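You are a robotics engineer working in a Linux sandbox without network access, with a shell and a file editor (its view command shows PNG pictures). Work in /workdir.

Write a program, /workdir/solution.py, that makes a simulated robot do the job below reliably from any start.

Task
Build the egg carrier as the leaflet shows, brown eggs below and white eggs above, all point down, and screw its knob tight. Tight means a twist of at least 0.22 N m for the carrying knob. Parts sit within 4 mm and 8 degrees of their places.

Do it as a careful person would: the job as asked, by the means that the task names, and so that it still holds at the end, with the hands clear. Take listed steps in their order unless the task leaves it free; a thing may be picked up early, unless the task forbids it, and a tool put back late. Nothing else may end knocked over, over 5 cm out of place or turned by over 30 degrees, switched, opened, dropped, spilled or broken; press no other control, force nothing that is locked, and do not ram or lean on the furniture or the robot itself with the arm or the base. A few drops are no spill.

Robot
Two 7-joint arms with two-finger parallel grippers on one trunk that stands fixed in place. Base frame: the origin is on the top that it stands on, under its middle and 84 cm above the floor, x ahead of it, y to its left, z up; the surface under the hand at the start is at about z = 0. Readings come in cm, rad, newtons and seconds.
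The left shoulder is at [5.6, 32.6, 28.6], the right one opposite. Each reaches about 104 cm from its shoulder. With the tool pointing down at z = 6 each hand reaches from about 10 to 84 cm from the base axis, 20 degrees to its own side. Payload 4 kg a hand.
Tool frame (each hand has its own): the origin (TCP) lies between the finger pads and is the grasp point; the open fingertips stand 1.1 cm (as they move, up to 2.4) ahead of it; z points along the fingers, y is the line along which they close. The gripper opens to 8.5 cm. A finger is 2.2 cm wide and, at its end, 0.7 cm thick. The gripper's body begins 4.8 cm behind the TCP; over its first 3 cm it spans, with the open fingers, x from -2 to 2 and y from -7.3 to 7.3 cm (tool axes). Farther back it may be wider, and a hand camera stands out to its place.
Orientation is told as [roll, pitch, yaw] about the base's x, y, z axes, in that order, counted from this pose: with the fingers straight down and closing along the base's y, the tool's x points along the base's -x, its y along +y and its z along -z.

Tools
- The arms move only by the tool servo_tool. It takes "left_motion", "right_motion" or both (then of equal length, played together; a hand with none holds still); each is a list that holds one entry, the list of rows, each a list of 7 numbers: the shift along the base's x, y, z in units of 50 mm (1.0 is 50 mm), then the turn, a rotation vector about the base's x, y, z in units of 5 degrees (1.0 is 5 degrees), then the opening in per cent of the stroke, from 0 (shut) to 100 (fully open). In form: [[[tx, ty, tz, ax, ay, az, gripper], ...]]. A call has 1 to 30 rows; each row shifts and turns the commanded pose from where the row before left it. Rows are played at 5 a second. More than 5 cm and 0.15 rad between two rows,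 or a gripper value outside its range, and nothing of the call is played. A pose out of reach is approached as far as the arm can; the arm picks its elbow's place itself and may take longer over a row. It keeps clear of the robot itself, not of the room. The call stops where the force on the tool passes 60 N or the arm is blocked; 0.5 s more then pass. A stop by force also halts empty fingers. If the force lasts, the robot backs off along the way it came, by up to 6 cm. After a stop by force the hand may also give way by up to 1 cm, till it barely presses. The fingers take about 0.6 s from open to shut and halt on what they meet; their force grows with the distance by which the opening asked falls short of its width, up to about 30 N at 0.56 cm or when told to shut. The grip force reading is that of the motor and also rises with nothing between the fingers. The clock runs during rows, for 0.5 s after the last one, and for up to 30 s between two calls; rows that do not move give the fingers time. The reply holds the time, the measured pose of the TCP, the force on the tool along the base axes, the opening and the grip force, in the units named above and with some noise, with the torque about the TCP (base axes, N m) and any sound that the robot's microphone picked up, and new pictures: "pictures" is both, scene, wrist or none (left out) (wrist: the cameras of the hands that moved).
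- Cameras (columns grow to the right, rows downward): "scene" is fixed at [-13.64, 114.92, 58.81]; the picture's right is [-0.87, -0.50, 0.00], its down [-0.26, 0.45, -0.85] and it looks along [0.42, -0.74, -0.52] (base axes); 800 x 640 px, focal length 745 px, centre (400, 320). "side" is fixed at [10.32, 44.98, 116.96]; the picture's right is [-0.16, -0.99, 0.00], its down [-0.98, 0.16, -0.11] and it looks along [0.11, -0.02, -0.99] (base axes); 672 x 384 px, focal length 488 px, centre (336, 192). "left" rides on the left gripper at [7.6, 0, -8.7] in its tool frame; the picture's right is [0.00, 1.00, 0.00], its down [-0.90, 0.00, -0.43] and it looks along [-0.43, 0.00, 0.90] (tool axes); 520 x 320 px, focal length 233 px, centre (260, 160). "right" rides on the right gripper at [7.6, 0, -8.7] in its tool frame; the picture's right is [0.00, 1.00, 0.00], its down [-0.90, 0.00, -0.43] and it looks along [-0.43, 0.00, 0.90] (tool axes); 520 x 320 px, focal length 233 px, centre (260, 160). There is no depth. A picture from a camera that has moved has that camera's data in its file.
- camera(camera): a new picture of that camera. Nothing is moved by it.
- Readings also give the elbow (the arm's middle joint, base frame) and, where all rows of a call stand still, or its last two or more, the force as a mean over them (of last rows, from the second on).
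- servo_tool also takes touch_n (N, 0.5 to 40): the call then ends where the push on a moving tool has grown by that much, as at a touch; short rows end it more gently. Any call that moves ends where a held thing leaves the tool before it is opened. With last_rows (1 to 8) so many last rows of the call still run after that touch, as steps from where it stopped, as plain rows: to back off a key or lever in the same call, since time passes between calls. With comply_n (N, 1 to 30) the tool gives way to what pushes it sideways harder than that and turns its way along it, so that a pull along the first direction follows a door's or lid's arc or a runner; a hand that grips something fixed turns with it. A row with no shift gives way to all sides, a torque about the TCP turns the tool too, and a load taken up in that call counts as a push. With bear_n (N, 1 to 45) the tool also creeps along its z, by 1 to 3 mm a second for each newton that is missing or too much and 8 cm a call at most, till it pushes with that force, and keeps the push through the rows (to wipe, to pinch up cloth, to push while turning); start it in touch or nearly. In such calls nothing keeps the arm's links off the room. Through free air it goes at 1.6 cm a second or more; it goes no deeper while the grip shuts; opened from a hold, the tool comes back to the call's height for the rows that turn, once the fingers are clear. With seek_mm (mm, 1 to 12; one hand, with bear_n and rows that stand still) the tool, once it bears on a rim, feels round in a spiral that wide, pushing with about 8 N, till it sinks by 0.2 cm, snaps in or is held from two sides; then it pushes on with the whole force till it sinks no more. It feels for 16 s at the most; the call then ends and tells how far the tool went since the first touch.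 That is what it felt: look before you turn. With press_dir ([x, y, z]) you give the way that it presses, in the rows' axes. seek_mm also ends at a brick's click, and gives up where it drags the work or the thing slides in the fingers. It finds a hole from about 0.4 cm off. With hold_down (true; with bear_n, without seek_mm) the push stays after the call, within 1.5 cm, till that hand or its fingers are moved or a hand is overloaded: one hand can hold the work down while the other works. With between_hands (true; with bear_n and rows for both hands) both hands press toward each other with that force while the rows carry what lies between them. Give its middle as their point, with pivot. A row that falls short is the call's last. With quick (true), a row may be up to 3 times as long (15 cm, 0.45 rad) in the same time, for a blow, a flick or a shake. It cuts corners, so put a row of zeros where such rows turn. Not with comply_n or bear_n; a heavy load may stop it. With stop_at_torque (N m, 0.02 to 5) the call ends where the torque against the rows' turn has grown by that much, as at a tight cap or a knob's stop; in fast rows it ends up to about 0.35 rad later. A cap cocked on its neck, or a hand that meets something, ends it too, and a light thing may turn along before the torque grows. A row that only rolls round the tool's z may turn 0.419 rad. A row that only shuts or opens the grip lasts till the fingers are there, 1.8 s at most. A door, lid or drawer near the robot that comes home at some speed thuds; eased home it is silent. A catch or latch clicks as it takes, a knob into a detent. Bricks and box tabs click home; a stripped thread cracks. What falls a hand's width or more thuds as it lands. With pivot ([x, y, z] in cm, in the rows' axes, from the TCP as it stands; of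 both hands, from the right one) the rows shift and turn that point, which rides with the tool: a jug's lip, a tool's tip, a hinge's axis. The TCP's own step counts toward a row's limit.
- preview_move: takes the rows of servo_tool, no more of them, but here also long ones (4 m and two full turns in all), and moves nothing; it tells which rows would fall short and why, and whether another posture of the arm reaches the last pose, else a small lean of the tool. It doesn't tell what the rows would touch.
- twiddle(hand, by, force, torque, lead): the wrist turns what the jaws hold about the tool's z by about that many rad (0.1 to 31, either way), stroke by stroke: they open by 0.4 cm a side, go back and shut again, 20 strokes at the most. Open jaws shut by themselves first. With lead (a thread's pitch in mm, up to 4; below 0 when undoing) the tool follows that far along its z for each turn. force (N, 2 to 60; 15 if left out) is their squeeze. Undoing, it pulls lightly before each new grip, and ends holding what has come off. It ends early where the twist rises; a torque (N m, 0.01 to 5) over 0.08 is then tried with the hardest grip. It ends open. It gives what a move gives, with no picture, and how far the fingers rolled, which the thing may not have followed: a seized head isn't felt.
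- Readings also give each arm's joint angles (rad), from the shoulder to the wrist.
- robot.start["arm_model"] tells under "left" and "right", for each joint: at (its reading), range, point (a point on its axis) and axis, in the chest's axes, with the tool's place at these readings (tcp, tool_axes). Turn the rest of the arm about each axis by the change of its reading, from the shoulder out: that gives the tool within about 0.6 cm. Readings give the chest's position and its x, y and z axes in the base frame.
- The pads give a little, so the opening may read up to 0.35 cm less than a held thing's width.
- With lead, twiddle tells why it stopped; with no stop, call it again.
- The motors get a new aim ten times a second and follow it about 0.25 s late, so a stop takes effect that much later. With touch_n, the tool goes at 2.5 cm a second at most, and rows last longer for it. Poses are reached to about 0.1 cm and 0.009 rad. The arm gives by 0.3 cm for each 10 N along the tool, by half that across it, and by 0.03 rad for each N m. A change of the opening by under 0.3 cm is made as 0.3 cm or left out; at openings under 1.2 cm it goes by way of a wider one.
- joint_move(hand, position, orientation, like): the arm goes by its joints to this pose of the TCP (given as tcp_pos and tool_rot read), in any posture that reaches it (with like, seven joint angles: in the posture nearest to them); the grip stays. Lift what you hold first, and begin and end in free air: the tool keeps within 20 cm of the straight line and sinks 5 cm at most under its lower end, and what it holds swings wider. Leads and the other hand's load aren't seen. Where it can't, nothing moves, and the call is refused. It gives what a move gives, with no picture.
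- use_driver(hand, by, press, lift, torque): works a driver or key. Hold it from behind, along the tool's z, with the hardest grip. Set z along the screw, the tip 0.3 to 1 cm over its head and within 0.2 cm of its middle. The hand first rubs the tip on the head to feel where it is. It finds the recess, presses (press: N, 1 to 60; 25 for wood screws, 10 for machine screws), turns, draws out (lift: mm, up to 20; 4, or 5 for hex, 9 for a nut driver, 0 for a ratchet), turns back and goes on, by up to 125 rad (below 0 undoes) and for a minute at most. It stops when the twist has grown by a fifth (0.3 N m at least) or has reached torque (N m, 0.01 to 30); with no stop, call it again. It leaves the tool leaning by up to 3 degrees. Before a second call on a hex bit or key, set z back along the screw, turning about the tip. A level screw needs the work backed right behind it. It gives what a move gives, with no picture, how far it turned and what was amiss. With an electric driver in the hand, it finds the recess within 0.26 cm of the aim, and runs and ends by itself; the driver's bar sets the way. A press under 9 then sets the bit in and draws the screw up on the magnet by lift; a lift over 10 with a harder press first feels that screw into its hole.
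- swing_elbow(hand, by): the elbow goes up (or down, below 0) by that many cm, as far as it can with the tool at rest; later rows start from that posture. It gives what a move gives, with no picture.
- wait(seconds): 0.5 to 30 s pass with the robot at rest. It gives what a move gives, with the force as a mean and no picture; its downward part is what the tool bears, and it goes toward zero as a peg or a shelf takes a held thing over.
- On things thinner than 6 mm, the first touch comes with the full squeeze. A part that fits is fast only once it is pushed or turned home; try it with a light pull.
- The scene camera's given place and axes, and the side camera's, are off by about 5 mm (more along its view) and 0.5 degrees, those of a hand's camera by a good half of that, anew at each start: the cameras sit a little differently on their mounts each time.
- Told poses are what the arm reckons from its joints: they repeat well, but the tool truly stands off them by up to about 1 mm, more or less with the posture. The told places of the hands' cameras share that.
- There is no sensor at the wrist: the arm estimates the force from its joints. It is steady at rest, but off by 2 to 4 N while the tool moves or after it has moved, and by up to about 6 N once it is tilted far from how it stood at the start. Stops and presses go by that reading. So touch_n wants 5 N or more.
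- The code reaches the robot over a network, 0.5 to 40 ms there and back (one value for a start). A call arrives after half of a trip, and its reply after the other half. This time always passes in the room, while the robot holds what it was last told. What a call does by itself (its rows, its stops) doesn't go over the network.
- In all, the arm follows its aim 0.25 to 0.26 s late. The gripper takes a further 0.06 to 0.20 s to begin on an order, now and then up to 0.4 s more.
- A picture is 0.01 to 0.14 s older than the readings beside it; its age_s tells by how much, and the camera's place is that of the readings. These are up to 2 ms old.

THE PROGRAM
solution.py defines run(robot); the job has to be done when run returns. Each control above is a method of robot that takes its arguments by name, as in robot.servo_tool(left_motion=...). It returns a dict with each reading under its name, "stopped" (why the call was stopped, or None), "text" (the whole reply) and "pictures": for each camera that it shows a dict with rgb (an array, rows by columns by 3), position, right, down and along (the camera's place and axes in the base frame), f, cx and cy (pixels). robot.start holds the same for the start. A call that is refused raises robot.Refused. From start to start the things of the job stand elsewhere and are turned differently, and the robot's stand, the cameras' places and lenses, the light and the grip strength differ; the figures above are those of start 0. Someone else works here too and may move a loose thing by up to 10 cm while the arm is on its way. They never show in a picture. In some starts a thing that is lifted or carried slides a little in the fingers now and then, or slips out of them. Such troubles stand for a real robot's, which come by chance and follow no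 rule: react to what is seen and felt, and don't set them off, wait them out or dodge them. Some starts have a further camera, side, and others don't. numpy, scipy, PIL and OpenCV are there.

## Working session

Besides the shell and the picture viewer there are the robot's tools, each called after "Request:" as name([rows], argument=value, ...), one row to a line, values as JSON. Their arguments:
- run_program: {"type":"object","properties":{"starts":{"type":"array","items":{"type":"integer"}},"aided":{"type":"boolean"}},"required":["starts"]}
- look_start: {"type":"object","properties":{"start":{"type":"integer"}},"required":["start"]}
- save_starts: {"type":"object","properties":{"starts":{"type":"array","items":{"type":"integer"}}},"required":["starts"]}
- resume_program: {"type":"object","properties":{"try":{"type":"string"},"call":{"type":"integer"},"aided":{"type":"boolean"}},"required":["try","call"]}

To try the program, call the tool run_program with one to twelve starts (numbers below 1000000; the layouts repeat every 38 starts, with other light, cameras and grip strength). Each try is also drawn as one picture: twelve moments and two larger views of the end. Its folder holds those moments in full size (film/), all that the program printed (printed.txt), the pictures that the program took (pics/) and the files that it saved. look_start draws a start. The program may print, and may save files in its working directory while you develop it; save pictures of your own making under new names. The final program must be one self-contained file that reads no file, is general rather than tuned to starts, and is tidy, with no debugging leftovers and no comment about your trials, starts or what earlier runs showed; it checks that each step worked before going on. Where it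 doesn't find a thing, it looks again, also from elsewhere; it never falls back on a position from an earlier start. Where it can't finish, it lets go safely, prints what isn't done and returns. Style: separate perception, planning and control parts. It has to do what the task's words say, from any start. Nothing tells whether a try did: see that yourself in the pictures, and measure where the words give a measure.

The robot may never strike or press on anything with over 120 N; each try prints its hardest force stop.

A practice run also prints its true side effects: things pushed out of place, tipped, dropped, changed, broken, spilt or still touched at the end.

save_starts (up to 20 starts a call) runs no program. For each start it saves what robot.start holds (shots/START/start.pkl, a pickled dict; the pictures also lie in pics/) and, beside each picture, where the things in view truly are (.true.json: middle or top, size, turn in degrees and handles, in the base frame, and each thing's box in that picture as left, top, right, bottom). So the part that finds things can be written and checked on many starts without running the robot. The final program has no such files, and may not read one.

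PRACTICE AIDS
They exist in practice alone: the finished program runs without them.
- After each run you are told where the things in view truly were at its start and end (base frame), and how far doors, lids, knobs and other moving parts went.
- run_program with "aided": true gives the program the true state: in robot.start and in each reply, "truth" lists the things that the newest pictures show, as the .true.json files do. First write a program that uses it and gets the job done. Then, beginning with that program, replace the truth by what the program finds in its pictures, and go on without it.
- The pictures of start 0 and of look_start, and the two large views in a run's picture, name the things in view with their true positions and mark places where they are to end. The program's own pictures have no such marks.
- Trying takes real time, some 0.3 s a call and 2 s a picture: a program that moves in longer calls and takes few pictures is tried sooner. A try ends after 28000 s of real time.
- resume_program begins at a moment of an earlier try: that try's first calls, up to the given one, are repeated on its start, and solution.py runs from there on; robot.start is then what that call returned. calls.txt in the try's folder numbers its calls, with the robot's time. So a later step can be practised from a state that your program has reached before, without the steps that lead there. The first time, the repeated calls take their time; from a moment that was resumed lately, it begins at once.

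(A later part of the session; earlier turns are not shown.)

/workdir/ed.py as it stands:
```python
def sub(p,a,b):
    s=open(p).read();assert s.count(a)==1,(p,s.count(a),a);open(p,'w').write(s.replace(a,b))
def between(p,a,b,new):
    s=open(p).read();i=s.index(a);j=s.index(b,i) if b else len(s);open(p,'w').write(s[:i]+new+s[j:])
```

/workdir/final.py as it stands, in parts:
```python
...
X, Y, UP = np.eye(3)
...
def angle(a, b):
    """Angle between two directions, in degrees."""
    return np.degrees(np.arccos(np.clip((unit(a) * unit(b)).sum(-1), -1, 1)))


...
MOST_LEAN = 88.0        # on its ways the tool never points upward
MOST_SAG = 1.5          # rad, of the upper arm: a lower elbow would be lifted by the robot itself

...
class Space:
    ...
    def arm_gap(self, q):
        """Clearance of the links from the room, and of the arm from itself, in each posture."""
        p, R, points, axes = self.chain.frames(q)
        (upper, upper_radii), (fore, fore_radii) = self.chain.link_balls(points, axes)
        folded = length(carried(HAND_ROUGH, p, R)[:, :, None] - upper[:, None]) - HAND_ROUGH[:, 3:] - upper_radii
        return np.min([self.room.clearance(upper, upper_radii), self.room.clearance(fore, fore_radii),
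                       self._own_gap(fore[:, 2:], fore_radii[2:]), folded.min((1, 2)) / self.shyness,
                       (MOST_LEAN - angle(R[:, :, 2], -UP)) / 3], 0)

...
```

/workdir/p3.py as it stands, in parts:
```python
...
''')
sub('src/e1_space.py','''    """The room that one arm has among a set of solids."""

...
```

```bash
cd /workdir && python - <<'E'
from ed import sub
sub('src/e1_space.py','''MOST_SAG = 1.5 ''','''CEILING = 54.0          # nor does it go higher than this, where the robot would choose its own posture
MOST_SAG = 1.5 ''')
sub('src/e1_space.py','''(MOST_LEAN - angle(R[:, :, 2], -UP)) / 3], 0)''','''(MOST_LEAN - angle(R[:, :, 2], -UP)) / 3, (CEILING - p[:, 2]) / 2], 0)''')
E
sed -n 5,12p src/e1_space.py; ./mk.sh src/*.py && cp solution.py sol_034.py && python lint.py; wc -l final.py; tail -3 o1.txt; cat src/h_hand.py src/i_job.py | grep -v '# DEV'
```

```text
JOINT_COST = np.array([1.0, 1.0, 0.8, 0.8, 0.4, 0.5, 0.25])
JOINT_SWEEP = np.array([60.0, 70.0, 50.0, 55.0, 30.0, 32.0, 10.0])   # cm of motion per rad, at most
LONGEST_SWING = 0.5     # rad, of any joint in one call
EGG_LIFT = 4.5          # an egg outlives a fall from this height, so it is lifted no more where that can be
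MOST_LEAN = 88.0        # on its ways the tool never points upward
CEILING = 54.0          # nor does it go higher than this, where the robot would choose its own posture
MOST_SAG = 1.5          # rad, of the upper arm: a lower elbow would be lifted by the robot itself

unused []
undefined []
  local unused adjust {'mount'}
2564 lines; over 120: 0 max 120
2563 final.py
032_start346 389 10 ['z54 g1.2 n10 1s', 'z49 g1.3 n8 1s', 'z45 g2.5 n8 0s'] ['z49 g1.3 n9 1s', 'z49 g1.3 n8 1s', 'z49 g3.0 n11 0s']
032_start350 291 9 ['z83 g0.8 n10 1s', 'z29 g0.9 n7 1s', 'z82 g2.4 n9 1s'] ['z52 g0.8 n9 1s', 'z29 g0.9 n7 1s', 'z26 g1.1 n7 1s']
032_start352 10 9 ['z69 g2.2 n7 1s', 'z93 g2.4 n11 0s', 'z52 g2.7 n7 0s'] ['z44 g3.0 n8 0s', 'z49 g0.8 n4 1s', 'z40 g2.7 n6 0s']
# =============================================================================
# Control: picking up and putting down
# =============================================================================

TIGHT, KNOB_TORQUE = 0.3, 0.45      # N m: the least twist that counts, and the one asked for
KNOB_LEAD = 1.25                    # mm a turn
POST_SHOULDER = 1.8                 # the post widens this far under its top


class Handler:
    """Picks parts up and puts them down.  stroke is the grasp to which the hand has come down, if any."""

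    def __init__(self, rig, scout):
        self.rig, self.scout, self.arm = rig, scout, rig.arm
        self.stroke = None

    def withdraw(self):
        """Goes straight up to where the hand came down from, or less far with an egg; an empty hand opens first."""
        arm, grasp = self.arm, self.stroke
        if grasp:
            if arm.held is None and arm.asked < grasp.opening - 0.3:
                arm.fingers(grasp.opening)
            height = grasp.p[2] + (EGG_LIFT if arm.has_egg else grasp.rise)
            for _ in range(3):
                if arm.line(arm.aim[0] * (1, 1, 0) + height * UP, step=1.5):
                    break
            self.stroke = None

    def pick(self, part, grasps):
        """Lifts a loose part by one of the grasps.  Tells whether the arm got to one."""
        if not self._take_hold(part, grasps):
            return False
        self.withdraw()
        return True

    def put(self, target):
        """Sets the held part down in the target pose.  Tells whether it let go of it there."""
        self.stroke = grasp = self._hover(target)
        if grasp is None:
            return False
        self.arm.line(grasp.p + (grasp.rise - 0.7) * UP, grasp.R, step=0.7)
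        done = self._thread(grasp, target) if self.rig.world.on_post(target) else self._set_down(grasp, target)
        if done:
            self.arm.release(grasp.opening)
            self.rig.views = []
        self.withdraw()
        return done

    def put_aside(self):
        """Sets the held part down where it can be taken anew, and returns its pose there."""
        arm = self.arm
        stage = self.rig.planner(arm.held.moved(arm.p, arm.R)).refuge(Grips.of(arm.held, arm.width))
        if stage and self.put(stage):
            return stage
        raise Lost(self._put_anywhere())

    def tighten(self, knob):
        """Screws down the knob that stands on the post's thread, with a new hold wherever the hand is
        stopped short.  Tells whether it got tight."""
        rig, arm = self.rig, self.arm
        for _ in range(3):
            if not self._take_hold(knob, rig.planner(knob).from_above()):
                break
            arm.lower(0.25, 0.25, step=0.15, touch=6)
            twist = arm.twiddle(KNOB_TORQUE, KNOB_LEAD)
            self.withdraw()
            if twist >= TIGHT:
                return True
            knob.p[2] = (as_built(knob, [rig.snap()], rig.room()) or knob).p[2]
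            rig.world.built.append(knob)
        return False

    def turn_back(self, tier):
        """Turns a plate to the leaflet's direction by one of its eggs, which stays in its hole."""
        for egg in tier[1:]:
            if self._take_hold(egg, self.rig.planner(egg).in_place()):
                self.rig.world.built.append(egg)
                self._turn_round_post(tier, -tier[0].hole_turn)
                self.arm.release(self.stroke.opening)
                self.withdraw()
                return

    def _take_hold(self, part, grasps):
        """Comes down on a part and grips it.  Tells whether the arm got to one of the grasps."""
        rig, arm, world = self.rig, self.arm, self.rig.world
        number = rig.travel(grasp.q for grasp in grasps)
        if number is None:
            return False
        planned, view = replace(part), rig.snap()
        if part in world.riding_on(world.tray):
            self.scout.follow(world.tray, [view])
        seen = locate(part, view, rig.room(part), world)
        neighbours = [other for other in world.loose if other is not part and length(other.p - part.p) < 11]
        if self.scout.drop_stale(neighbours, [view]):
            raise Lost(part.p)
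        world.forget(part)
        if seen is None:
            raise Lost(part.p)
        self.stroke = grasp = grasps[number].following(planned, seen)
        arm.asked = grasp.opening
        arm.line(grasp.p + (grasp.rise - 1) * UP, grasp.R)
        if arm.lower(grasp.rise - 1, 2.5, step=0.35) > 0.2:
            raise Lost(part.p)
        still = locate(seen, rig.snap(), rig.room(), world)
        if still is None or not alike(still, seen) or not arm.grip(seen, grasp.width):
            raise Lost(seen.p)
        arm.held, rig.views = squeezed(seen.seen_from(arm.p, arm.R), not part.is_egg), []
        return True

    def _put_anywhere(self):
        """Sets the held part down on a free spot, however it lies in the fingers.  Returns the spot."""
        rig, arm = self.rig, self.arm
        spot = rig.planner(arm.held).free_spots()[0]
        R = tool_axes(*grid(np.arange(0, 360, 30), np.arange(-60, 61, 15)))
        depth = -(carried(arm.body(), 0 * R[:, 0], R)[..., 2] - arm.body()[:, 3]).min(1)
        p = spot - (R @ arm.held.p) * (1, 1, 0) + (LOW_LAYER + 1.5 + depth[:, None]) * UP
        askew = np.abs(angle(R @ arm.held.axis, UP) - EGG_LYING * arm.held.is_egg)
        rig.travel(good_postures(rig.space(arm), arm.q, p, R, depth + R[:, 2] @ arm.held.p + askew / 30, arm.body()))
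        lowest = (carried(arm.body(), arm.p[None], arm.R[None])[0, :, 2] - arm.body()[:, 3]).min()
        drop = lowest - rig.world.floor(arm.p)
        self.stroke = Grasp(arm.p - drop * UP, arm.R, arm.q, drop, arm.width, arm.width + 1.5)
        arm.lower(drop + 1.0, 2.5)
        arm.release(self.stroke.opening)
        self.withdraw()
        return arm.p

    def _see_held(self, view):
        """Notes how the held part lies in the fingers.  Tells whether the picture shows that."""
        arm = self.arm
        held = in_hand(arm.held, arm.p, arm.R, view, self.rig.world.room())
        arm.held = held or arm.held
        return held is not None

    def _hover(self, target):
        """Brings the held part over the target.  Returns the grasp that sets it there, or None."""
        rig, arm, world = self.rig, self.arm, self.rig.world
        for _ in range(4):
            grasps = list(rig.planner(target).reach(target, Grips.of(arm.held, arm.width), True).grasps())
            number = rig.travel(grasp.q for grasp in grasps)
            if number is None:
                return None
            planned, view = grasps[number], rig.snap()
            goal = arm.held.moved(planned.p, planned.R)
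            if not self._see_held(view) or (world.in_carrier(target) and not self.scout.sees_stand(view)):
                return None
            if world.over_plate(target):
                tier = world.tier()
                turned = turn_on_post(tier, [view], [rig.room(part) for part in tier])
                world.turn_round_post(tier + [target, goal], turned)
            grasp = planned.following(arm.held.moved(planned.p, planned.R), goal, bool(target.shape.hole_ring))
            if grasp.near(planned):
                break
        return grasp

    def _set_down(self, grasp, target):
        """Lowers the part into a hole or onto the mat.  An egg turns its plate to the leaflet's direction."""
        arm, world = self.arm, self.rig.world
        left = arm.lower(arm.aim[0][2] - grasp.p[2], 1.3, step=0.2, touch=6)
        if not world.over_plate(target):
            return left < 1.0
        if left < 0.35:
            self._turn_round_post(world.tier() + [target], -world.tier()[0].hole_turn)
        return left < 0.35

    def _turn_round_post(self, parts, degrees):
        """Turns the hand, and these parts with it, round the post, as far as the arm has room for that."""
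        rig, arm = self.rig, self.arm
        space = Space(arm.chain, rig.world.solids(rig.world.built + [rig.world.stand]) + rig.fixtures(arm))
        (p, R), post, q, poses = arm.aim, rig.world.stand.p, arm.q[None], []
        steps = round(abs(degrees) / 1.5)
        for Q in spin(np.arange(1, steps + 1) * degrees / max(steps, 1)) if steps else ():
            pose = post + Q @ (p - post), Q @ R
            q, gap, slack = space.follow(q, [pose])
            gap = np.minimum(gap, space.hand_gap(pose[0][None], pose[1][None], hand_body(arm.width)))
            if gap[0] < 0.4 or slack[0] < 0.03:
                break
            poses.append(pose)
        if poses:
            arm.play(poses, touch_n=8)
            rig.world.turn_round_post(parts, np.degrees(turn_between(R, arm.aim[1])[2]))

    def _enter(self, height):
        """Lowers the held part onto the post till the tool is at that height, feeling for the hole where
        it sticks.  A tool that has strayed far in that has the part beside the post."""
        arm, start = self.arm, self.arm.p
        for _ in range(3):
            if arm.p[2] < height + 0.1 or arm.lower(arm.aim[0][2] - height, 4.0, touch=6) < 0.1:
                return True
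            arm.seek()
            if length((arm.p - start)[:2]) > 0.75:
                return False
        return arm.p[2] < height + 0.1

    def _thread(self, grasp, target):
        """Slides the part down the post onto the stack, its holes in the leaflet's direction."""
        arm, seat = self.arm, grasp.p[2]
        if not self._enter(seat + max(grasp.rise - OVER_POST - POST_SHOULDER - 0.5, 0.22)):
            return False
        if arm.p[2] > seat + 0.8:
            arm.line(arm.aim[0] * (1, 1, 0) + (seat + 0.6) * UP, step=0.8, comply_n=3)
        held = arm.held.moved(arm.p, arm.R)
        on_post = Part(held.kind, target.p * (1, 1, 0) + held.p * UP, upright_to(held.axis).T @ held.R)
        part = as_built(on_post, [self.rig.snap()], self.rig.world.room())
        if part:
            seat = arm.p[2] - np.clip(part.p[2] - target.p[2], -0.3, 2.0)
            if target.shape.hole_ring:
                self._turn_round_post([], -part.hole_turn)
        left = arm.lower(arm.aim[0][2] - seat + 0.8, 2.5, step=0.15, touch=6)
        return 0 < left < 1.35
# =============================================================================
# The job
# =============================================================================

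class Job:
    """Goes through the leaflet's steps, and checks each before the next."""

    ATTEMPTS = 10

    def __init__(self, robot):
        self.rig = Rig(robot)
        self.scout = Scout(self.rig)
        self.handler = Handler(self.rig, self.scout)

    @property
    def world(self):
        return self.rig.world

    def build(self):
        #KEEP self.scout.survey()
        for kind, _ in groupby(BILL):
            if kind == "plate":
                self.clear_way()
            if kind.endswith("egg"):
                self.fill_plate(kind)
            elif kind == "knob":
                self.screw_on()
            else:
                self.place(self.world.next_on_post(kind))
        self.rig.rest(self.rig.arm)

    def clear_way(self):
        """Moves the loose parts that the growing carrier would shut in to the open, while they can be reached."""
        world = self.world
        for part in [part for part in world.loose if length(part.p - world.stand.p) < 20]:
            later = self.rig.planner(part, world.full_carrier())
            if part in world.loose and not later.in_place():
                try:
                    self._carry(part, min(later.stages(), key=lambda stage: stage.lean))
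                except Lost as loss:
                    self.handler.withdraw()
                    self.scout.find(BILL, loss.place)

    def fill_plate(self, kind):
        """Puts an egg in each hole of the uppermost plate, till all of them are seen to sit well."""
        world, plate = self.world, self.world.tier()[0]
        order = self.rig.planner(Part(kind, plate.p)).hole_order(plate)
        for rounds_left in (3, 2, 1, 0):
            for hole in order:
                goal = Part(kind, plate.holes()[hole] + EGG_SEAT * UP)
                if all(length(part.p - goal.p) > 2 for part in world.built):
                    self.place(goal)
            for egg, seen in self.scout.inspect_tier():
                world.forget(egg)
                if seen and rounds_left and self.rig.planner(seen).transfer(egg)[0]:
                    world.loose.append(seen)
                elif seen:
                    print(f"A {kind} seems to sit askew, and can't be set right.")
                    world.built.append(egg)
            if len(world.tier()) == 1 + len(order):
                if abs(plate.hole_turn) < (2.0 if rounds_left else 4.0):
                    return
                self._turn_back(world.tier())
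        raise Stuck(f"the {kind}s don't all sit well")

    def _turn_back(self, tier):
        with suppress(Lost):
            self.handler.turn_back(tier)
        self.handler.withdraw()
        self.world.built += [egg for egg in tier if egg not in self.world.built]

    def screw_on(self):
        """Stands the knob on the post's thread, and turns it down till it is tight on its seat."""
        knob = self.world.next_on_post("knob").shifted(KNOB_THREAD * UP)
        self.place(knob)
        for _ in range(3):
            try:
                if self.handler.tighten(knob) and self._confirm(self.world.next_on_post("knob")):
                    return
                break
            except Lost:
                self.handler.withdraw()
                self.world.forget(knob)
                if not self._confirm(knob):
                    self.place(knob)
        self.world.forget(knob)
        raise Stuck("the knob isn't tight on its seat")

    def place(self, goal):
        """Gets a part into its place in the carrier, whatever happens to it on the way."""
        for _ in range(self.ATTEMPTS):
            try:
                if self._move_toward(goal) and self._confirm(goal):
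                    return
            except Lost as loss:
                self.handler.withdraw()
                if length((loss.place - goal.p)[:2]) < 4 and self.world.missing(goal.kind) and self._confirm(goal):
                    return
                self.scout.find(BILL, loss.place)
        raise Stuck(f"a {goal.kind} couldn't be put in its place")

    def _candidates(self, goal):
        """The loose parts that could go to the goal: one that is there already, then those that stand
        upright, the ones outside the tray first."""
        world = self.world
        return sorted((part for part in world.loose if part.kind == goal.kind),
                      key=lambda part: (length(part.p - goal.p) > 2, part.lean > 15,
                                        world.floor(part.p) > MAT_TOP, length(part.p - goal.p)))

    def _move_toward(self, goal):
        """Takes a part to the goal, or to a stage on its way there.  Tells whether it went to the goal."""
        if not self._candidates(goal):
            self.scout.find([goal.kind])
        if not self._candidates(goal):
            raise Stuck(f"a {goal.kind} wasn't found")
        for part in self._candidates(goal):
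            target = self._carry(part, goal)
            if target:
                return target is goal
        raise Stuck(f"no {goal.kind} can be reached")

    def _carry(self, part, goal):
        """Takes this part toward the goal.  Returns the pose in which it was set down; None if it can't be reached."""
        if part.lean > 3 and not self.world.over_plate(part):
            self.scout.examine(part)
        grasps, target = self.rig.planner(part).transfer(goal)
        if not self.handler.pick(part, grasps):
            return None
        if not any(self.handler.put(target) for _ in range(2)):
            target = self.handler.put_aside()
            goal.take_pose(goal.shifted(self.scout.recheck_stand()))
        if not self.world.in_carrier(target):
            self.world.loose.append(target)
            if target.lean <= 3:
                self.scout.examine(target)
        return target

    def _confirm(self, goal):
        """Looks whether the part is in its place, from other sides too if need be, and counts it in if
        so.  A plate's turn and its eggs' lean are judged later, when it is full."""
        rig, room = self.rig, self.rig.room()
        for look in (lambda: [rig.snap()], lambda: rig.look_round([goal], 16 + goal.shape.radius, 2) or rig.views):
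            seen = as_built(goal, look(), room)
            if seen and abs(seen.p[2] - goal.p[2]) < (0.7 if goal.is_egg else 0.33):
                if goal.kind != "lid" or sits_well(seen, goal, 0.7):
                    self.world.built.append(goal)
                    return True
        if seen:
            self.world.loose.append(seen)
        else:
            self.scout.find([goal.kind], goal.p)
        return False

    def give_up(self, reason):
        """Lets go of what the hand holds, clears the work, and tells what is left to do."""
        rig, handler = self.rig, self.handler
        for step in (handler.withdraw, lambda: rig.arm.held and handler.put_aside(), lambda: rig.rest(rig.arm)):
            with suppress(Lost, rig.robot.Refused):
                if self.world:
                    step()
        left = BILL[len(self.world.built):] if self.world else BILL
        print(f"Not finished: {reason}.  Still to be put in: {', '.join(left)}.")


def run(robot):
    job = Job(robot)
    try:
        job.build()
    except Exception as reason:     # whatever ends the work, the hand has to let go safely
        job.give_up(reason)
```

```bash
cd /workdir && cp -r src src_bak11 && cp final.py solution.py && cp final.py final_034.py && python -m py_compile solution.py && grep -n "DEV\|open(\|truth\|import \|KEEP" solution.py
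```

```text
6:import re
7:from contextlib import suppress
8:from dataclasses import dataclass, field, replace
9:from functools import cache, cached_property
10:from itertools import groupby, islice, takewhile
12:import cv2
13:import numpy as np
14:from scipy.spatial.transform import Rotation
```

Request:
run_program(starts=[354,355,356,357,358,359,360,361,362,363,364,365])

```text
start 354: the program ran to its end; ended at 1380 s after 699 calls; force stops 0; side effects: none; picture: runs/034_start354/film.png
truly, at the start (base frame, cm): short spacer middle [37.2, 21.6, 2.4], turned 50.0 degrees; egg plate middle [24.5, 14.8, 2.5], turned -6.0 degrees; brown egg middle [24.0, 66.8, 4.6], turned -90.0 degrees; brown egg middle [24.0, 60.8, 4.6], turned -90.0 degrees; brown egg middle [29.9, 29.5, 4.2], turned 22.0 degrees; brown egg middle [30.0, 66.8, 4.6], turned -90.0 degrees; brown egg middle [30.0, 60.8, 4.6], turned -90.0 degrees; brown egg middle [30.0, 54.8, 4.6], turned -90.0 degrees; long spacer middle [45.8, 10.1, 3.5], turned 71.0 degrees; egg plate middle [18.5, -9.7, 2.5], turned -62.0 degrees; white egg middle [36.0, 66.8, 4.6], turned -90.0 degrees; white egg middle [36.0, 60.8, 4.6], turned -90.0 degrees; white egg middle [36.0, 54.8, 4.6], turned -90.0 degrees; white egg middle [53.0, 51.7, 2.1], turned -84.0 degrees; white egg middle [42.0, 60.8, 4.6], turned -90.0 degrees; white egg middle [42.0, 54.8, 4.6], turned -90.0 degrees
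truly, at the end (base frame, cm): short spacer middle [27.0, 41.4, 3.6], turned 59.0 degrees; egg plate middle [27.0, 41.5, 5.7], turned -152.0 degrees; brown egg middle [22.5, 44.3, 6.0], turned -156.0 degrees; brown egg middle [27.3, 46.8, 6.0], turned -104.0 degrees; brown egg middle [22.3, 39.0, 6.0], turned 39.0 degrees; brown egg middle [31.5, 38.6, 6.1], turned -54.0 degrees; brown egg middle [26.8, 36.2, 6.0], turned 121.0 degrees; brown egg middle [31.7, 43.9, 6.1], turned -134.0 degrees; long spacer middle [27.0, 41.5, 8.9], turned -35.0 degrees; egg plate middle [27.0, 41.5, 12.1], turned -30.0 degrees; white egg middle [22.4, 44.2, 12.5], turned 167.0 degrees; white egg middle [27.0, 46.8, 12.5], turned -112.0 degrees; white egg middle [22.4, 38.9, 12.5], turned 163.0 degrees; white egg middle [31.6, 38.8, 12.5], turned -10.0 degrees; white egg middle [27.0, 36.2, 12.4], turned 11.0 degrees; white egg middle [31.6, 44.1, 12.5], turned -170.0 degrees
A plate has left the fingers.

start 355: the program ran to its end; ended at 1579 s after 902 calls; force stops 0; side effects: none; picture: runs/034_start355/film.png
truly, at the start (base frame, cm): short spacer middle [46.3, 23.6, 2.4], turned -17.0 degrees; egg plate middle [28.8, 21.6, 2.5], turned 96.0 degrees; brown egg middle [24.0, 76.8, 4.6], turned -90.0 degrees; brown egg middle [24.0, 70.8, 4.6], turned -90.0 degrees; brown egg middle [24.0, 64.8, 4.6], turned -90.0 degrees; brown egg middle [30.0, 76.8, 4.6], turned -90.0 degrees; brown egg middle [30.0, 70.8, 4.6], turned -90.0 degrees; brown egg middle [30.0, 64.8, 4.6], turned -90.0 degrees; long spacer middle [47.7, 2.0, 3.5], turned -42.0 degrees; egg plate middle [25.9, -5.5, 2.5], turned -168.0 degrees; white egg middle [36.0, 76.8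, 4.6], turned -90.0 degrees; white egg middle [36.0, 70.8, 4.6], turned -90.0 degrees; white egg middle [24.0, 35.6, 4.2], turned -168.0 degrees; white egg middle [42.0, 76.8, 4.6], turned -90.0 degrees; white egg middle [38.3, 39.3, 4.2], turned 118.0 degrees; white egg middle [46.3, 37.6, 4.2], turned 12.0 degrees
truly, at the end (base frame, cm): short spacer middle [27.0, 51.4, 3.6], turned -125.0 degrees; egg plate middle [27.0, 51.4, 5.7], turned 149.0 degrees; brown egg middle [26.9, 46.1, 6.1], turned 91.0 degrees; brown egg middle [27.1, 56.7, 6.1], turned -86.0 degrees; brown egg middle [31.6, 48.7, 6.0], turned -134.0 degrees; brown egg middle [22.5, 54.1, 6.0], turned -179.0 degrees; brown egg middle [31.7, 54.0, 6.1], turned -132.0 degrees; brown egg middle [22.4, 48.9, 6.1], turned -144.0 degrees; long spacer middle [27.0, 51.5, 15.3], turned -67.0 degrees; egg plate middle [27.0, 51.4, 12.1], turned -91.0 degrees; white egg middle [22.5, 54.1, 12.4], turned 162.0 degrees; white egg middle [27.0, 46.1, 12.5], turned 25.0 degrees; white egg middle [22.4, 48.8, 12.4], turned 18.0 degrees; white egg middle [31.6, 48.7, 12.5], turned 43.0 degrees; white egg middle [31.7, 54.0, 12.4], turned 150.0 degrees; white egg middle [27.1, 56.7, 12.5], turned 7.0 degrees
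A knob has left the fingers.
Not finished: no knob can be reached.  Still to be put in: knob.

start 356: the program ran to its end; ended at 1225 s after 621 calls; force stops 0; side effects: none; picture: runs/034_start356/film.png
truly, at the start (base frame, cm): short spacer middle [47.1, 1.5, 2.4], turned 65.0 degrees; egg plate middle [17.3, 10.1, 2.4], turned 36.0 degrees; brown egg middle [24.0, 56.8, 4.6], turned -90.0 degrees; brown egg middle [24.0, 50.8, 4.6], turned -90.0 degrees; brown egg middle [24.0, 44.8, 4.6], turned -90.0 degrees; brown egg middle [30.0, 56.8, 4.6], turned -90.0 degrees; brown egg middle [30.0, 50.8, 4.6], turned -90.0 degrees; brown egg middle [30.0, 44.8, 4.6], turned -90.0 degrees; long spacer middle [43.1, 0.5, 3.5], turned 159.0 degrees; egg plate middle [19.4, -19.8, 2.5], turned 97.0 degrees; white egg middle [36.0, 56.8, 4.6], turned -90.0 degrees; white egg middle [36.0, 50.8, 4.6], turned -90.0 degrees; white egg middle [36.0, 44.8, 4.6], turned -90.0 degrees; white egg middle [42.0, 56.8, 4.6], turned -90.0 degrees; white egg middle [42.0, 50.8, 4.6], turned -90.0 degrees; white egg middle [42.0, 44.8, 4.6], turned -90.0 degrees
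truly, at the end (base frame, cm): egg plate middle [27.1, 31.5, 5.7], turned -30.0 degrees; brown egg middle [27.1, 36.8, 6.0], turned -124.0 degrees; brown egg middle [22.4, 28.8, 6.0], turned 108.0 degrees; brown egg middle [22.5, 34.2, 6.0], turned -131.0 degrees; brown egg middle [27.0, 26.2, 6.1], turned 108.0 degrees; brown egg middle [31.6, 34.2, 6.1], turned -103.0 degrees; brown egg middle [31.6, 28.8, 6.0], turned 94.0 degrees; long spacer middle [27.0, 31.5, 8.9], turned -51.0 degrees; egg plate middle [27.0, 31.5, 12.1], turned -30.0 degrees; white egg middle [27.1, 36.8, 12.5], turned 116.0 degrees; white egg middle [22.4, 28.9, 12.5], turned 92.0 degrees; white egg middle [22.5, 34.2, 12.4], turned -131.0 degrees; white egg middle [27.0, 26.2, 12.5], turned 1.0 degrees; white egg middle [31.6, 34.1, 12.4], turned -117.0 degrees; white egg middle [31.6, 28.8, 12.4], turned 25.0 degrees; long spacer middle [27.0, 31.5, 15.3], turned -160.0 degrees

start 357: the program ran to its end; ended at 1161 s after 572 calls; force stops 0; side effects: none; picture: runs/034_start357/film.png
truly, at the start (base frame, cm): short spacer middle [27.9, 16.5, 2.4], turned 54.0 degrees; egg plate middle [38.5, 16.5, 2.5], turned -90.0 degrees; brown egg middle [24.0, 76.8, 4.6], turned -90.0 degrees; brown egg middle [25.3, 40.2, 4.2], turned 146.0 degrees; brown egg middle [24.0, 64.8, 4.6], turned -90.0 degrees; brown egg middle [30.0, 76.8, 4.6], turned -90.0 degrees; brown egg middle [30.0, 70.8, 4.6], turned -90.0 degrees; brown egg middle [30.0, 64.8, 4.6], turned -90.0 degrees; long spacer middle [29.4, 32.0, 3.5], turned 170.0 degrees; egg plate middle [18.4, -1.4, 2.5], turned 19.0 degrees; white egg middle [36.0, 76.8, 4.6], turned -90.0 degrees; white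 egg middle [36.0, 70.8, 4.6], turned -90.0 degrees; white egg middle [36.0, 64.8, 4.6], turned -90.0 degrees; white egg middle [42.0, 76.8, 4.6], turned -90.0 degrees; white egg middle [42.0, 70.8, 4.6], turned -90.0 degrees; white egg middle [47.1, 40.8, 4.2], turned -93.0 degrees
truly, at the end (base frame, cm): short spacer middle [27.0, 51.4, 3.6], turned -74.0 degrees; egg plate middle [27.0, 51.4, 5.7], turned 150.0 degrees; brown egg middle [22.4, 54.1, 6.0], turned -177.0 degrees; brown egg middle [22.4, 48.8, 6.0], turned -139.0 degrees; brown egg middle [27.0, 56.7, 6.0], turned -101.0 degrees; brown egg middle [31.6, 48.8, 6.1], turned -47.0 degrees; brown egg middle [27.0, 46.1, 6.0], turned 101.0 degrees; brown egg middle [31.6, 54.1, 6.1], turned -132.0 degrees; long spacer middle [27.0, 51.4, 8.9], turned 24.0 degrees; egg plate middle [27.0, 51.4, 12.1], turned 90.0 degrees; white egg middle [22.4, 54.1, 12.4], turned 162.0 degrees; white egg middle [26.9, 56.7, 12.5], turned -108.0 degrees; white egg middle [31.5, 54.1, 12.4], turned -114.0 degrees; white egg middle [31.6, 48.8, 12.4], turned -41.0 degrees; white egg middle [27.0, 46.1, 12.5], turned -17.0 degrees; white egg middle [22.4, 48.8, 12.5], turned -103.0 degrees

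start 358: the program ran to its end; ended at 1195 s after 602 calls; force stops 0; side effects: none; picture: runs/034_start358/film.png
truly, at the start (base frame, cm): short spacer middle [21.8, 27.2, 2.4], turned 79.0 degrees; egg plate middle [38.5, 16.5, 2.5], turned -90.0 degrees; brown egg middle [24.0, 76.8, 4.6], turned -90.0 degrees; brown egg middle [40.1, 49.8, 4.2], turned 72.0 degrees; brown egg middle [24.0, 64.8, 4.6], turned -90.0 degrees; brown egg middle [47.0, 53.3, 4.2], turned 93.0 degrees; brown egg middle [30.0, 70.8, 4.6], turned -90.0 degrees; brown egg middle [30.0, 64.8, 4.6], turned -90.0 degrees; long spacer middle [25.7, 13.3, 3.5], turned 44.0 degrees; egg plate middle [26.8, 1.8, 2.5], turned -90.0 degrees; white egg middle [36.0, 76.8, 4.6], turned -90.0 degrees; white egg middle [36.0, 70.8, 4.6], turned -90.0 degrees; white egg middle [36.0, 64.8, 4.6], turned -90.0 degrees; white egg middle [42.0, 76.8, 4.6], turned -90.0 degrees; white egg middle [42.0, 70.8, 4.6], turned -90.0 degrees; white egg middle [42.0, 64.8, 4.6], turned -90.0 degrees
truly, at the end (base frame, cm): short spacer middle [27.0, 51.5, 3.6], turned -105.0 degrees; egg plate middle [27.0, 51.5, 5.7], turned 150.0 degrees; brown egg middle [31.6, 48.8, 6.1], turned -139.0 degrees; brown egg middle [22.4, 48.8, 6.0], turned 63.0 degrees; brown egg middle [27.0, 46.2, 6.0], turned -81.0 degrees; brown egg middle [31.7, 54.1, 6.1], turned 57.0 degrees; brown egg middle [22.5, 54.1, 6.1], turned -164.0 degrees; brown egg middle [27.1, 56.8, 6.0], turned -79.0 degrees; long spacer middle [27.0, 51.5, 15.3], turned 180.0 degrees; egg plate middle [27.0, 51.5, 12.1], turned 150.0 degrees; white egg middle [22.5, 54.2, 12.5], turned 168.0 degrees; white egg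 middle [27.1, 56.8, 12.5], turned -109.0 degrees; white egg middle [22.4, 48.9, 12.4], turned 174.0 degrees; white egg middle [31.6, 48.8, 12.4], turned -19.0 degrees; white egg middle [27.1, 46.2, 12.4], turned -6.0 degrees; white egg middle [31.6, 54.1, 12.4], turned -162.0 degrees

start 359: the program ran to its end; ended at 1520 s after 780 calls; force stops 0; side effects: none; picture: runs/034_start359/film.png
truly, at the start (base frame, cm): short spacer middle [30.9, 21.5, 2.4], turned -15.0 degrees; egg plate middle [38.5, -3.5, 2.5], turned -90.0 degrees; brown egg middle [24.0, 56.8, 4.6], turned -90.0 degrees; brown egg middle [24.0, 50.8, 4.6], turned -90.0 degrees; brown egg middle [24.0, 44.8, 4.6], turned -90.0 degrees; brown egg middle [30.0, 56.8, 4.6], turned -90.0 degrees; brown egg middle [3.6, 44.1, 2.1], turned -101.0 degrees; brown egg middle [30.0, 44.8, 4.6], turned -90.0 degrees; long spacer middle [37.0, 16.9, 3.5], turned 10.0 degrees; egg plate middle [17.7, -12.3, 2.5], turned 149.0 degrees; white egg middle [36.0, 56.8, 4.6], turned -90.0 degrees; white egg middle [36.0, 50.8, 4.6], turned -90.0 degrees; white egg middle [36.0, 44.8, 4.6], turned -90.0 degrees; white egg middle [42.0, 56.8, 4.6], turned -90.0 degrees; white egg middle [42.0, 50.8, 4.6], turned -90.0 degrees; white egg middle [42.0, 44.8, 4.6], turned -90.0 degrees
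truly, at the end (base frame, cm): short spacer middle [26.9, 31.5, 3.6], turned 21.0 degrees; egg plate middle [27.0, 31.5, 5.7], turned -30.0 degrees; brown egg middle [27.0, 26.2, 6.1], turned -162.0 degrees; brown egg middle [27.0, 36.8, 6.1], turned -90.0 degrees; brown egg middle [22.4, 34.2, 6.0], turned -132.0 degrees; brown egg middle [22.4, 28.9, 6.0], turned 86.0 degrees; brown egg middle [31.6, 34.1, 6.1], turned -153.0 degrees; brown egg middle [31.6, 28.8, 6.0], turned 93.0 degrees; long spacer middle [27.0, 31.5, 15.3], turned 64.0 degrees; egg plate middle [27.0, 31.5, 12.1], turned 89.0 degrees; white egg middle [27.0, 26.2, 12.4], turned 78.0 degrees; white egg middle [22.4, 28.9, 12.5], turned 97.0 degrees; white egg middle [22.5, 34.2, 12.4], turned -131.0 degrees; white egg middle [27.1, 36.8, 12.5], turned 178.0 degrees; white egg middle [31.6, 34.1, 12.4], turned -117.0 degrees; white egg middle [31.6, 28.8, 12.4], turned 26.0 degrees
A white egg has left the fingers.

start 360: the program ran to its end; ended at 1283 s after 652 calls; force stops 0; side effects: none; picture: runs/034_start360/film.png
truly, at the start (base frame, cm): short spacer middle [28.4, 30.0, 2.4], turned -159.0 degrees; egg plate middle [38.5, 16.5, 2.5], turned -90.0 degrees; brown egg middle [24.0, 76.8, 4.6], turned -90.0 degrees; brown egg middle [24.0, 70.8, 4.6], turned -90.0 degrees; brown egg middle [24.0, 64.8, 4.6], turned -90.0 degrees; brown egg middle [30.0, 76.8, 4.6], turned -90.0 degrees; brown egg middle [30.0, 70.8, 4.6], turned -90.0 degrees; brown egg middle [33.7, 34.2, 4.2], turned 72.0 degrees; long spacer middle [42.1, 4.9, 3.5], turned 70.0 degrees; egg plate middle [18.2, 0.6, 2.5], turned -159.0 degrees; white egg middle [36.0, 76.8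, 4.6], turned -90.0 degrees; white egg middle [36.0, 70.8, 4.6], turned -90.0 degrees; white egg middle [36.0, 64.8, 4.6], turned -90.0 degrees; white egg middle [42.0, 76.8, 4.6], turned -90.0 degrees; white egg middle [42.0, 70.8, 4.6], turned -90.0 degrees; white egg middle [42.0, 64.8, 4.6], turned -90.0 degrees
truly, at the end (base frame, cm): short spacer middle [27.0, 51.5, 3.6], turned 47.0 degrees; egg plate middle [27.0, 51.5, 5.7], turned -30.0 degrees; brown egg middle [22.4, 54.2, 6.0], turned -177.0 degrees; brown egg middle [27.0, 56.8, 6.0], turned -80.0 degrees; brown egg middle [31.6, 54.1, 6.0], turned -94.0 degrees; brown egg middle [31.6, 48.8, 6.0], turned -153.0 degrees; brown egg middle [27.0, 46.2, 6.0], turned 101.0 degrees; brown egg middle [22.4, 48.9, 6.0], turned 108.0 degrees; long spacer middle [27.0, 51.5, 15.3], turned 31.0 degrees; egg plate middle [27.0, 51.5, 12.1], turned -30.0 degrees; white egg middle [27.1, 56.8, 12.4], turned -105.0 degrees; white egg middle [22.5, 54.2, 12.5], turned -140.0 degrees; white egg middle [22.4, 48.9, 12.4], turned 157.0 degrees; white egg middle [27.0, 46.2, 12.5], turned 7.0 degrees; white egg middle [31.6, 48.8, 12.5], turned -32.0 degrees; white egg middle [31.6, 54.1, 12.5], turned -168.0 degrees
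A brown egg has left the fingers.

start 361: the program ran to its end; ended at 1293 s after 654 calls; force stops 0; side effects: none; picture: runs/034_start361/film.png
truly, at the start (base frame, cm): short spacer middle [18.4, 15.0, 2.4], turned -2.0 degrees; egg plate middle [38.5, -3.5, 2.5], turned -90.0 degrees; brown egg middle [24.0, 56.8, 4.6], turned -90.0 degrees; brown egg middle [24.0, 50.8, 4.6], turned -90.0 degrees; brown egg middle [24.0, 44.8, 4.6], turned -90.0 degrees; brown egg middle [6.6, 53.8, 2.3], turned 53.0 degrees; brown egg middle [24.0, 20.0, 4.2], turned 165.0 degrees; brown egg middle [30.0, 44.8, 4.6], turned -90.0 degrees; long spacer middle [25.6, -7.3, 3.5], turned -1.0 degrees; egg plate middle [28.1, -26.5, 2.5], turned 179.0 degrees; white egg middle [36.0, 56.8, 4.6], turned -90.0 degrees; white egg middle [36.0, 50.8, 4.6], turned -90.0 degrees; white egg middle [36.0, 44.8, 4.6], turned -90.0 degrees; white egg middle [42.0, 56.8, 4.6], turned -90.0 degrees; white egg middle [42.0, 50.8, 4.6], turned -90.0 degrees; white egg middle [42.0, 44.8, 4.6], turned -90.0 degrees
truly, at the end (base frame, cm): short spacer middle [27.0, 31.5, 3.6], turned 13.0 degrees; egg plate middle [27.1, 31.5, 5.7], turned -30.0 degrees; brown egg middle [22.5, 28.8, 6.0], turned 154.0 degrees; brown egg middle [27.0, 26.2, 6.1], turned -162.0 degrees; brown egg middle [27.1, 36.8, 6.0], turned -79.0 degrees; brown egg middle [31.7, 34.1, 6.1], turned -11.0 degrees; brown egg middle [22.5, 34.1, 6.0], turned -64.0 degrees; brown egg middle [31.6, 28.8, 6.1], turned 86.0 degrees; long spacer middle [27.0, 31.5, 15.3], turned -177.0 degrees; egg plate middle [27.1, 31.5, 12.1], turned 29.0 degrees; white egg middle [27.1, 36.8, 12.4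], turned 123.0 degrees; white egg middle [22.5, 28.9, 12.5], turned 94.0 degrees; white egg middle [22.5, 34.2, 12.5], turned -127.0 degrees; white egg middle [27.0, 26.2, 12.4], turned 33.0 degrees; white egg middle [31.7, 34.1, 12.4], turned -140.0 degrees; white egg middle [31.6, 28.8, 12.4], turned 25.0 degrees

start 362: the program ran to its end; ended at 1565 s after 783 calls; force stops 0; side effects: none; picture: runs/034_start362/film.png
truly, at the start (base frame, cm): short spacer middle [33.6, 19.2, 2.4], turned -59.0 degrees; egg plate middle [22.4, 21.3, 2.5], turned -90.0 degrees; brown egg middle [8.5, 47.7, 2.1], turned -147.0 degrees; brown egg middle [24.0, 70.8, 4.6], turned -90.0 degrees; brown egg middle [24.0, 64.8, 4.6], turned -90.0 degrees; brown egg middle [30.0, 76.8, 4.6], turned -90.0 degrees; brown egg middle [30.0, 70.8, 4.6], turned -90.0 degrees; brown egg middle [30.0, 64.8, 4.6], turned -90.0 degrees; long spacer middle [44.3, 26.5, 3.5], turned -30.0 degrees; egg plate middle [21.3, 2.4, 2.5], turned -96.0 degrees; white egg middle [36.0, 76.8, 4.6], turned -90.0 degrees; white egg middle [55.0, 67.4, 2.3], turned -83.0 degrees; white egg middle [36.0, 64.8, 4.6], turned -90.0 degrees; white egg middle [42.0, 76.8, 4.6], turned -90.0 degrees; white egg middle [42.0, 70.8, 4.6], turned -90.0 degrees; white egg middle [42.0, 64.8, 4.6], turned -90.0 degrees
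truly, at the end (base frame, cm): short spacer middle [27.0, 51.4, 3.6], turned -7.0 degrees; egg plate middle [27.0, 51.4, 5.7], turned 150.0 degrees; brown egg middle [31.6, 48.8, 6.0], turned -132.0 degrees; brown egg middle [27.0, 46.1, 6.0], turned 101.0 degrees; brown egg middle [22.4, 48.8, 6.0], turned -71.0 degrees; brown egg middle [22.5, 54.1, 6.0], turned -177.0 degrees; brown egg middle [27.1, 56.7, 6.0], turned -79.0 degrees; brown egg middle [31.7, 54.1, 6.0], turned -137.0 degrees; long spacer middle [27.0, 51.5, 8.9], turned -51.0 degrees; egg plate middle [27.1, 51.4, 12.1], turned 87.0 degrees; white egg middle [26.8, 46.1, 12.4], turned 54.0 degrees; white egg middle [31.5, 48.6, 12.5], turned 106.0 degrees; white egg middle [22.3, 49.0, 12.4], turned 129.0 degrees; white egg middle [22.6, 54.3, 12.4], turned 159.0 degrees; white egg middle [27.3, 56.7, 12.5], turned -154.0 degrees; white egg middle [31.8, 53.9, 12.4], turned -166.0 degrees

start 363: the program ran to its end; ended at 1230 s after 613 calls; force stops 0; side effects: none; picture: runs/034_start363/film.png
truly, at the start (base frame, cm): short spacer middle [22.7, 49.7, 2.4], turned -84.0 degrees; egg plate middle [38.5, 36.5, 2.5], turned -90.0 degrees; brown egg middle [24.0, 96.8, 4.6], turned -90.0 degrees; brown egg middle [24.0, 90.8, 4.6], turned -90.0 degrees; brown egg middle [21.1, 61.0, 4.2], turned -150.0 degrees; brown egg middle [30.0, 96.8, 4.6], turned -90.0 degrees; brown egg middle [30.0, 90.8, 4.6], turned -90.0 degrees; brown egg middle [30.0, 84.8, 4.6], turned -90.0 degrees; long spacer middle [32.5, 47.3, 3.5], turned -51.0 degrees; egg plate middle [24.5, 16.1, 2.5], turned 0.0 degrees; white egg middle [36.0, 96.8, 4.6], turned -90.0 degrees;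 white egg middle [36.0, 90.8, 4.6], turned -90.0 degrees; white egg middle [36.0, 84.8, 4.6], turned -90.0 degrees; white egg middle [42.0, 96.8, 4.6], turned -90.0 degrees; white egg middle [42.0, 90.8, 4.6], turned -90.0 degrees; white egg middle [32.4, 59.3, 4.2], turned 111.0 degrees
truly, at the end (base frame, cm): short spacer middle [27.0, 71.4, 3.6], turned -45.0 degrees; egg plate middle [27.0, 71.4, 5.7], turned -31.0 degrees; brown egg middle [22.4, 68.9, 6.0], turned -27.0 degrees; brown egg middle [22.5, 74.1, 6.0], turned -111.0 degrees; brown egg middle [27.1, 76.7, 6.0], turned -102.0 degrees; brown egg middle [31.6, 68.7, 6.1], turned -95.0 degrees; brown egg middle [31.7, 74.0, 6.0], turned -140.0 degrees; brown egg middle [27.0, 66.1, 6.0], turned -102.0 degrees; long spacer middle [27.0, 71.4, 8.9], turned -8.0 degrees; egg plate middle [27.0, 71.4, 12.1], turned -32.0 degrees; white egg middle [26.9, 66.1, 12.5], turned -20.0 degrees; white egg middle [31.6, 68.7, 12.4], turned -65.0 degrees; white egg middle [31.7, 74.0, 12.4], turned -118.0 degrees; white egg middle [22.5, 74.2, 12.5], turned 130.0 degrees; white egg middle [27.2, 76.7, 12.4], turned -148.0 degrees; white egg middle [22.4, 68.9, 12.4], turned 129.0 degrees

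start 364: the program ran to its end; ended at 1290 s after 642 calls; force stops 0; side effects: none; picture: runs/034_start364/film.png
truly, at the start (base frame, cm): short spacer middle [18.4, 23.5, 2.4], turned 100.0 degrees; egg plate middle [26.9, 12.7, 2.5], turned 87.0 degrees; brown egg middle [24.0, 56.8, 4.6], turned -90.0 degrees; brown egg middle [24.0, 50.8, 4.6], turned -90.0 degrees; brown egg middle [24.0, 44.8, 4.6], turned -90.0 degrees; brown egg middle [30.0, 56.8, 4.6], turned -90.0 degrees; brown egg middle [30.0, 50.8, 4.6], turned -90.0 degrees; brown egg middle [30.0, 44.8, 4.6], turned -90.0 degrees; long spacer middle [41.4, -7.5, 3.5], turned 137.0 degrees; egg plate middle [23.4, -16.1, 2.5], turned -122.0 degrees; white egg middle [36.0, 56.8, 4.6], turned -90.0 degrees; white egg middle [36.0, 50.8, 4.6], turned -90.0 degrees; white egg middle [39.0, 21.6, 4.2], turned -176.0 degrees; white egg middle [42.0, 56.8, 4.6], turned -90.0 degrees; white egg middle [42.0, 50.8, 4.6], turned -90.0 degrees; white egg middle [42.0, 44.8, 4.6], turned -90.0 degrees
truly, at the end (base frame, cm): short spacer middle [27.0, 31.6, 3.6], turned 106.0 degrees; egg plate middle [27.0, 31.5, 5.7], turned 89.0 degrees; brown egg middle [27.1, 36.8, 6.0], turned -99.0 degrees; brown egg middle [22.4, 28.9, 6.1], turned 103.0 degrees; brown egg middle [22.5, 34.2, 6.0], turned -132.0 degrees; brown egg middle [27.0, 26.2, 6.0], turned 101.0 degrees; brown egg middle [31.7, 34.1, 6.0], turned -94.0 degrees; brown egg middle [31.6, 28.8, 6.0], turned 93.0 degrees; long spacer middle [27.0, 31.5, 15.3], turned 76.0 degrees; egg plate middle [27.0, 31.5, 12.1], turned 89.0 degrees; white egg middle [27.1, 36.8, 12.5], turned 116.0 degrees; white egg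 middle [22.4, 28.9, 12.5], turned 95.0 degrees; white egg middle [22.5, 34.2, 12.5], turned -6.0 degrees; white egg middle [27.0, 26.2, 12.5], turned 0.0 degrees; white egg middle [31.7, 34.1, 12.4], turned -141.0 degrees; white egg middle [31.6, 28.8, 12.4], turned 26.0 degrees

start 365: the program ran to its end; ended at 1235 s after 624 calls; force stops 0; side effects: none; picture: runs/034_start365/film.png
truly, at the start (base frame, cm): short spacer middle [39.4, 32.3, 2.4], turned 93.0 degrees; egg plate middle [38.5, 16.5, 2.5], turned -90.0 degrees; brown egg middle [24.0, 76.8, 4.6], turned -90.0 degrees; brown egg middle [33.0, 39.9, 4.2], turned 154.0 degrees; brown egg middle [24.0, 64.8, 4.6], turned -90.0 degrees; brown egg middle [30.0, 76.8, 4.6], turned -90.0 degrees; brown egg middle [30.0, 70.8, 4.6], turned -90.0 degrees; brown egg middle [30.0, 64.8, 4.6], turned -90.0 degrees; long spacer middle [36.4, 26.8, 3.5], turned 164.0 degrees; egg plate middle [23.6, -6.3, 2.5], turned -38.0 degrees; white egg middle [9.5, 53.8, 2.2], turned 19.0 degrees; white egg middle [36.0, 70.8, 4.6], turned -90.0 degrees; white egg middle [36.0, 64.8, 4.6], turned -90.0 degrees; white egg middle [42.0, 76.8, 4.6], turned -90.0 degrees; white egg middle [42.0, 70.8, 4.6], turned -90.0 degrees; white egg middle [42.0, 64.8, 4.6], turned -90.0 degrees
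truly, at the end (base frame, cm): short spacer middle [27.1, 51.5, 3.6], turned 120.0 degrees; egg plate middle [27.0, 51.5, 5.7], turned 150.0 degrees; brown egg middle [22.4, 54.2, 6.0], turned -176.0 degrees; brown egg middle [22.5, 48.9, 6.0], turned 177.0 degrees; brown egg middle [27.0, 56.8, 6.0], turned -101.0 degrees; brown egg middle [31.6, 48.9, 6.1], turned -94.0 degrees; brown egg middle [27.0, 46.2, 6.0], turned 101.0 degrees; brown egg middle [31.6, 54.2, 6.0], turned -138.0 degrees; long spacer middle [27.0, 51.5, 15.3], turned 48.0 degrees; egg plate middle [27.0, 51.5, 12.1], turned -150.0 degrees; white egg middle [31.6, 48.9, 12.4], turned -131.0 degrees; white egg middle [27.0, 56.8, 12.4], turned -146.0 degrees; white egg middle [22.5, 48.8, 12.4], turned 175.0 degrees; white egg middle [22.4, 54.1, 12.4], turned 162.0 degrees; white egg middle [27.1, 46.2, 12.5], turned -1.0 degrees; white egg middle [31.6, 54.2, 12.4], turned -162.0 degrees
```

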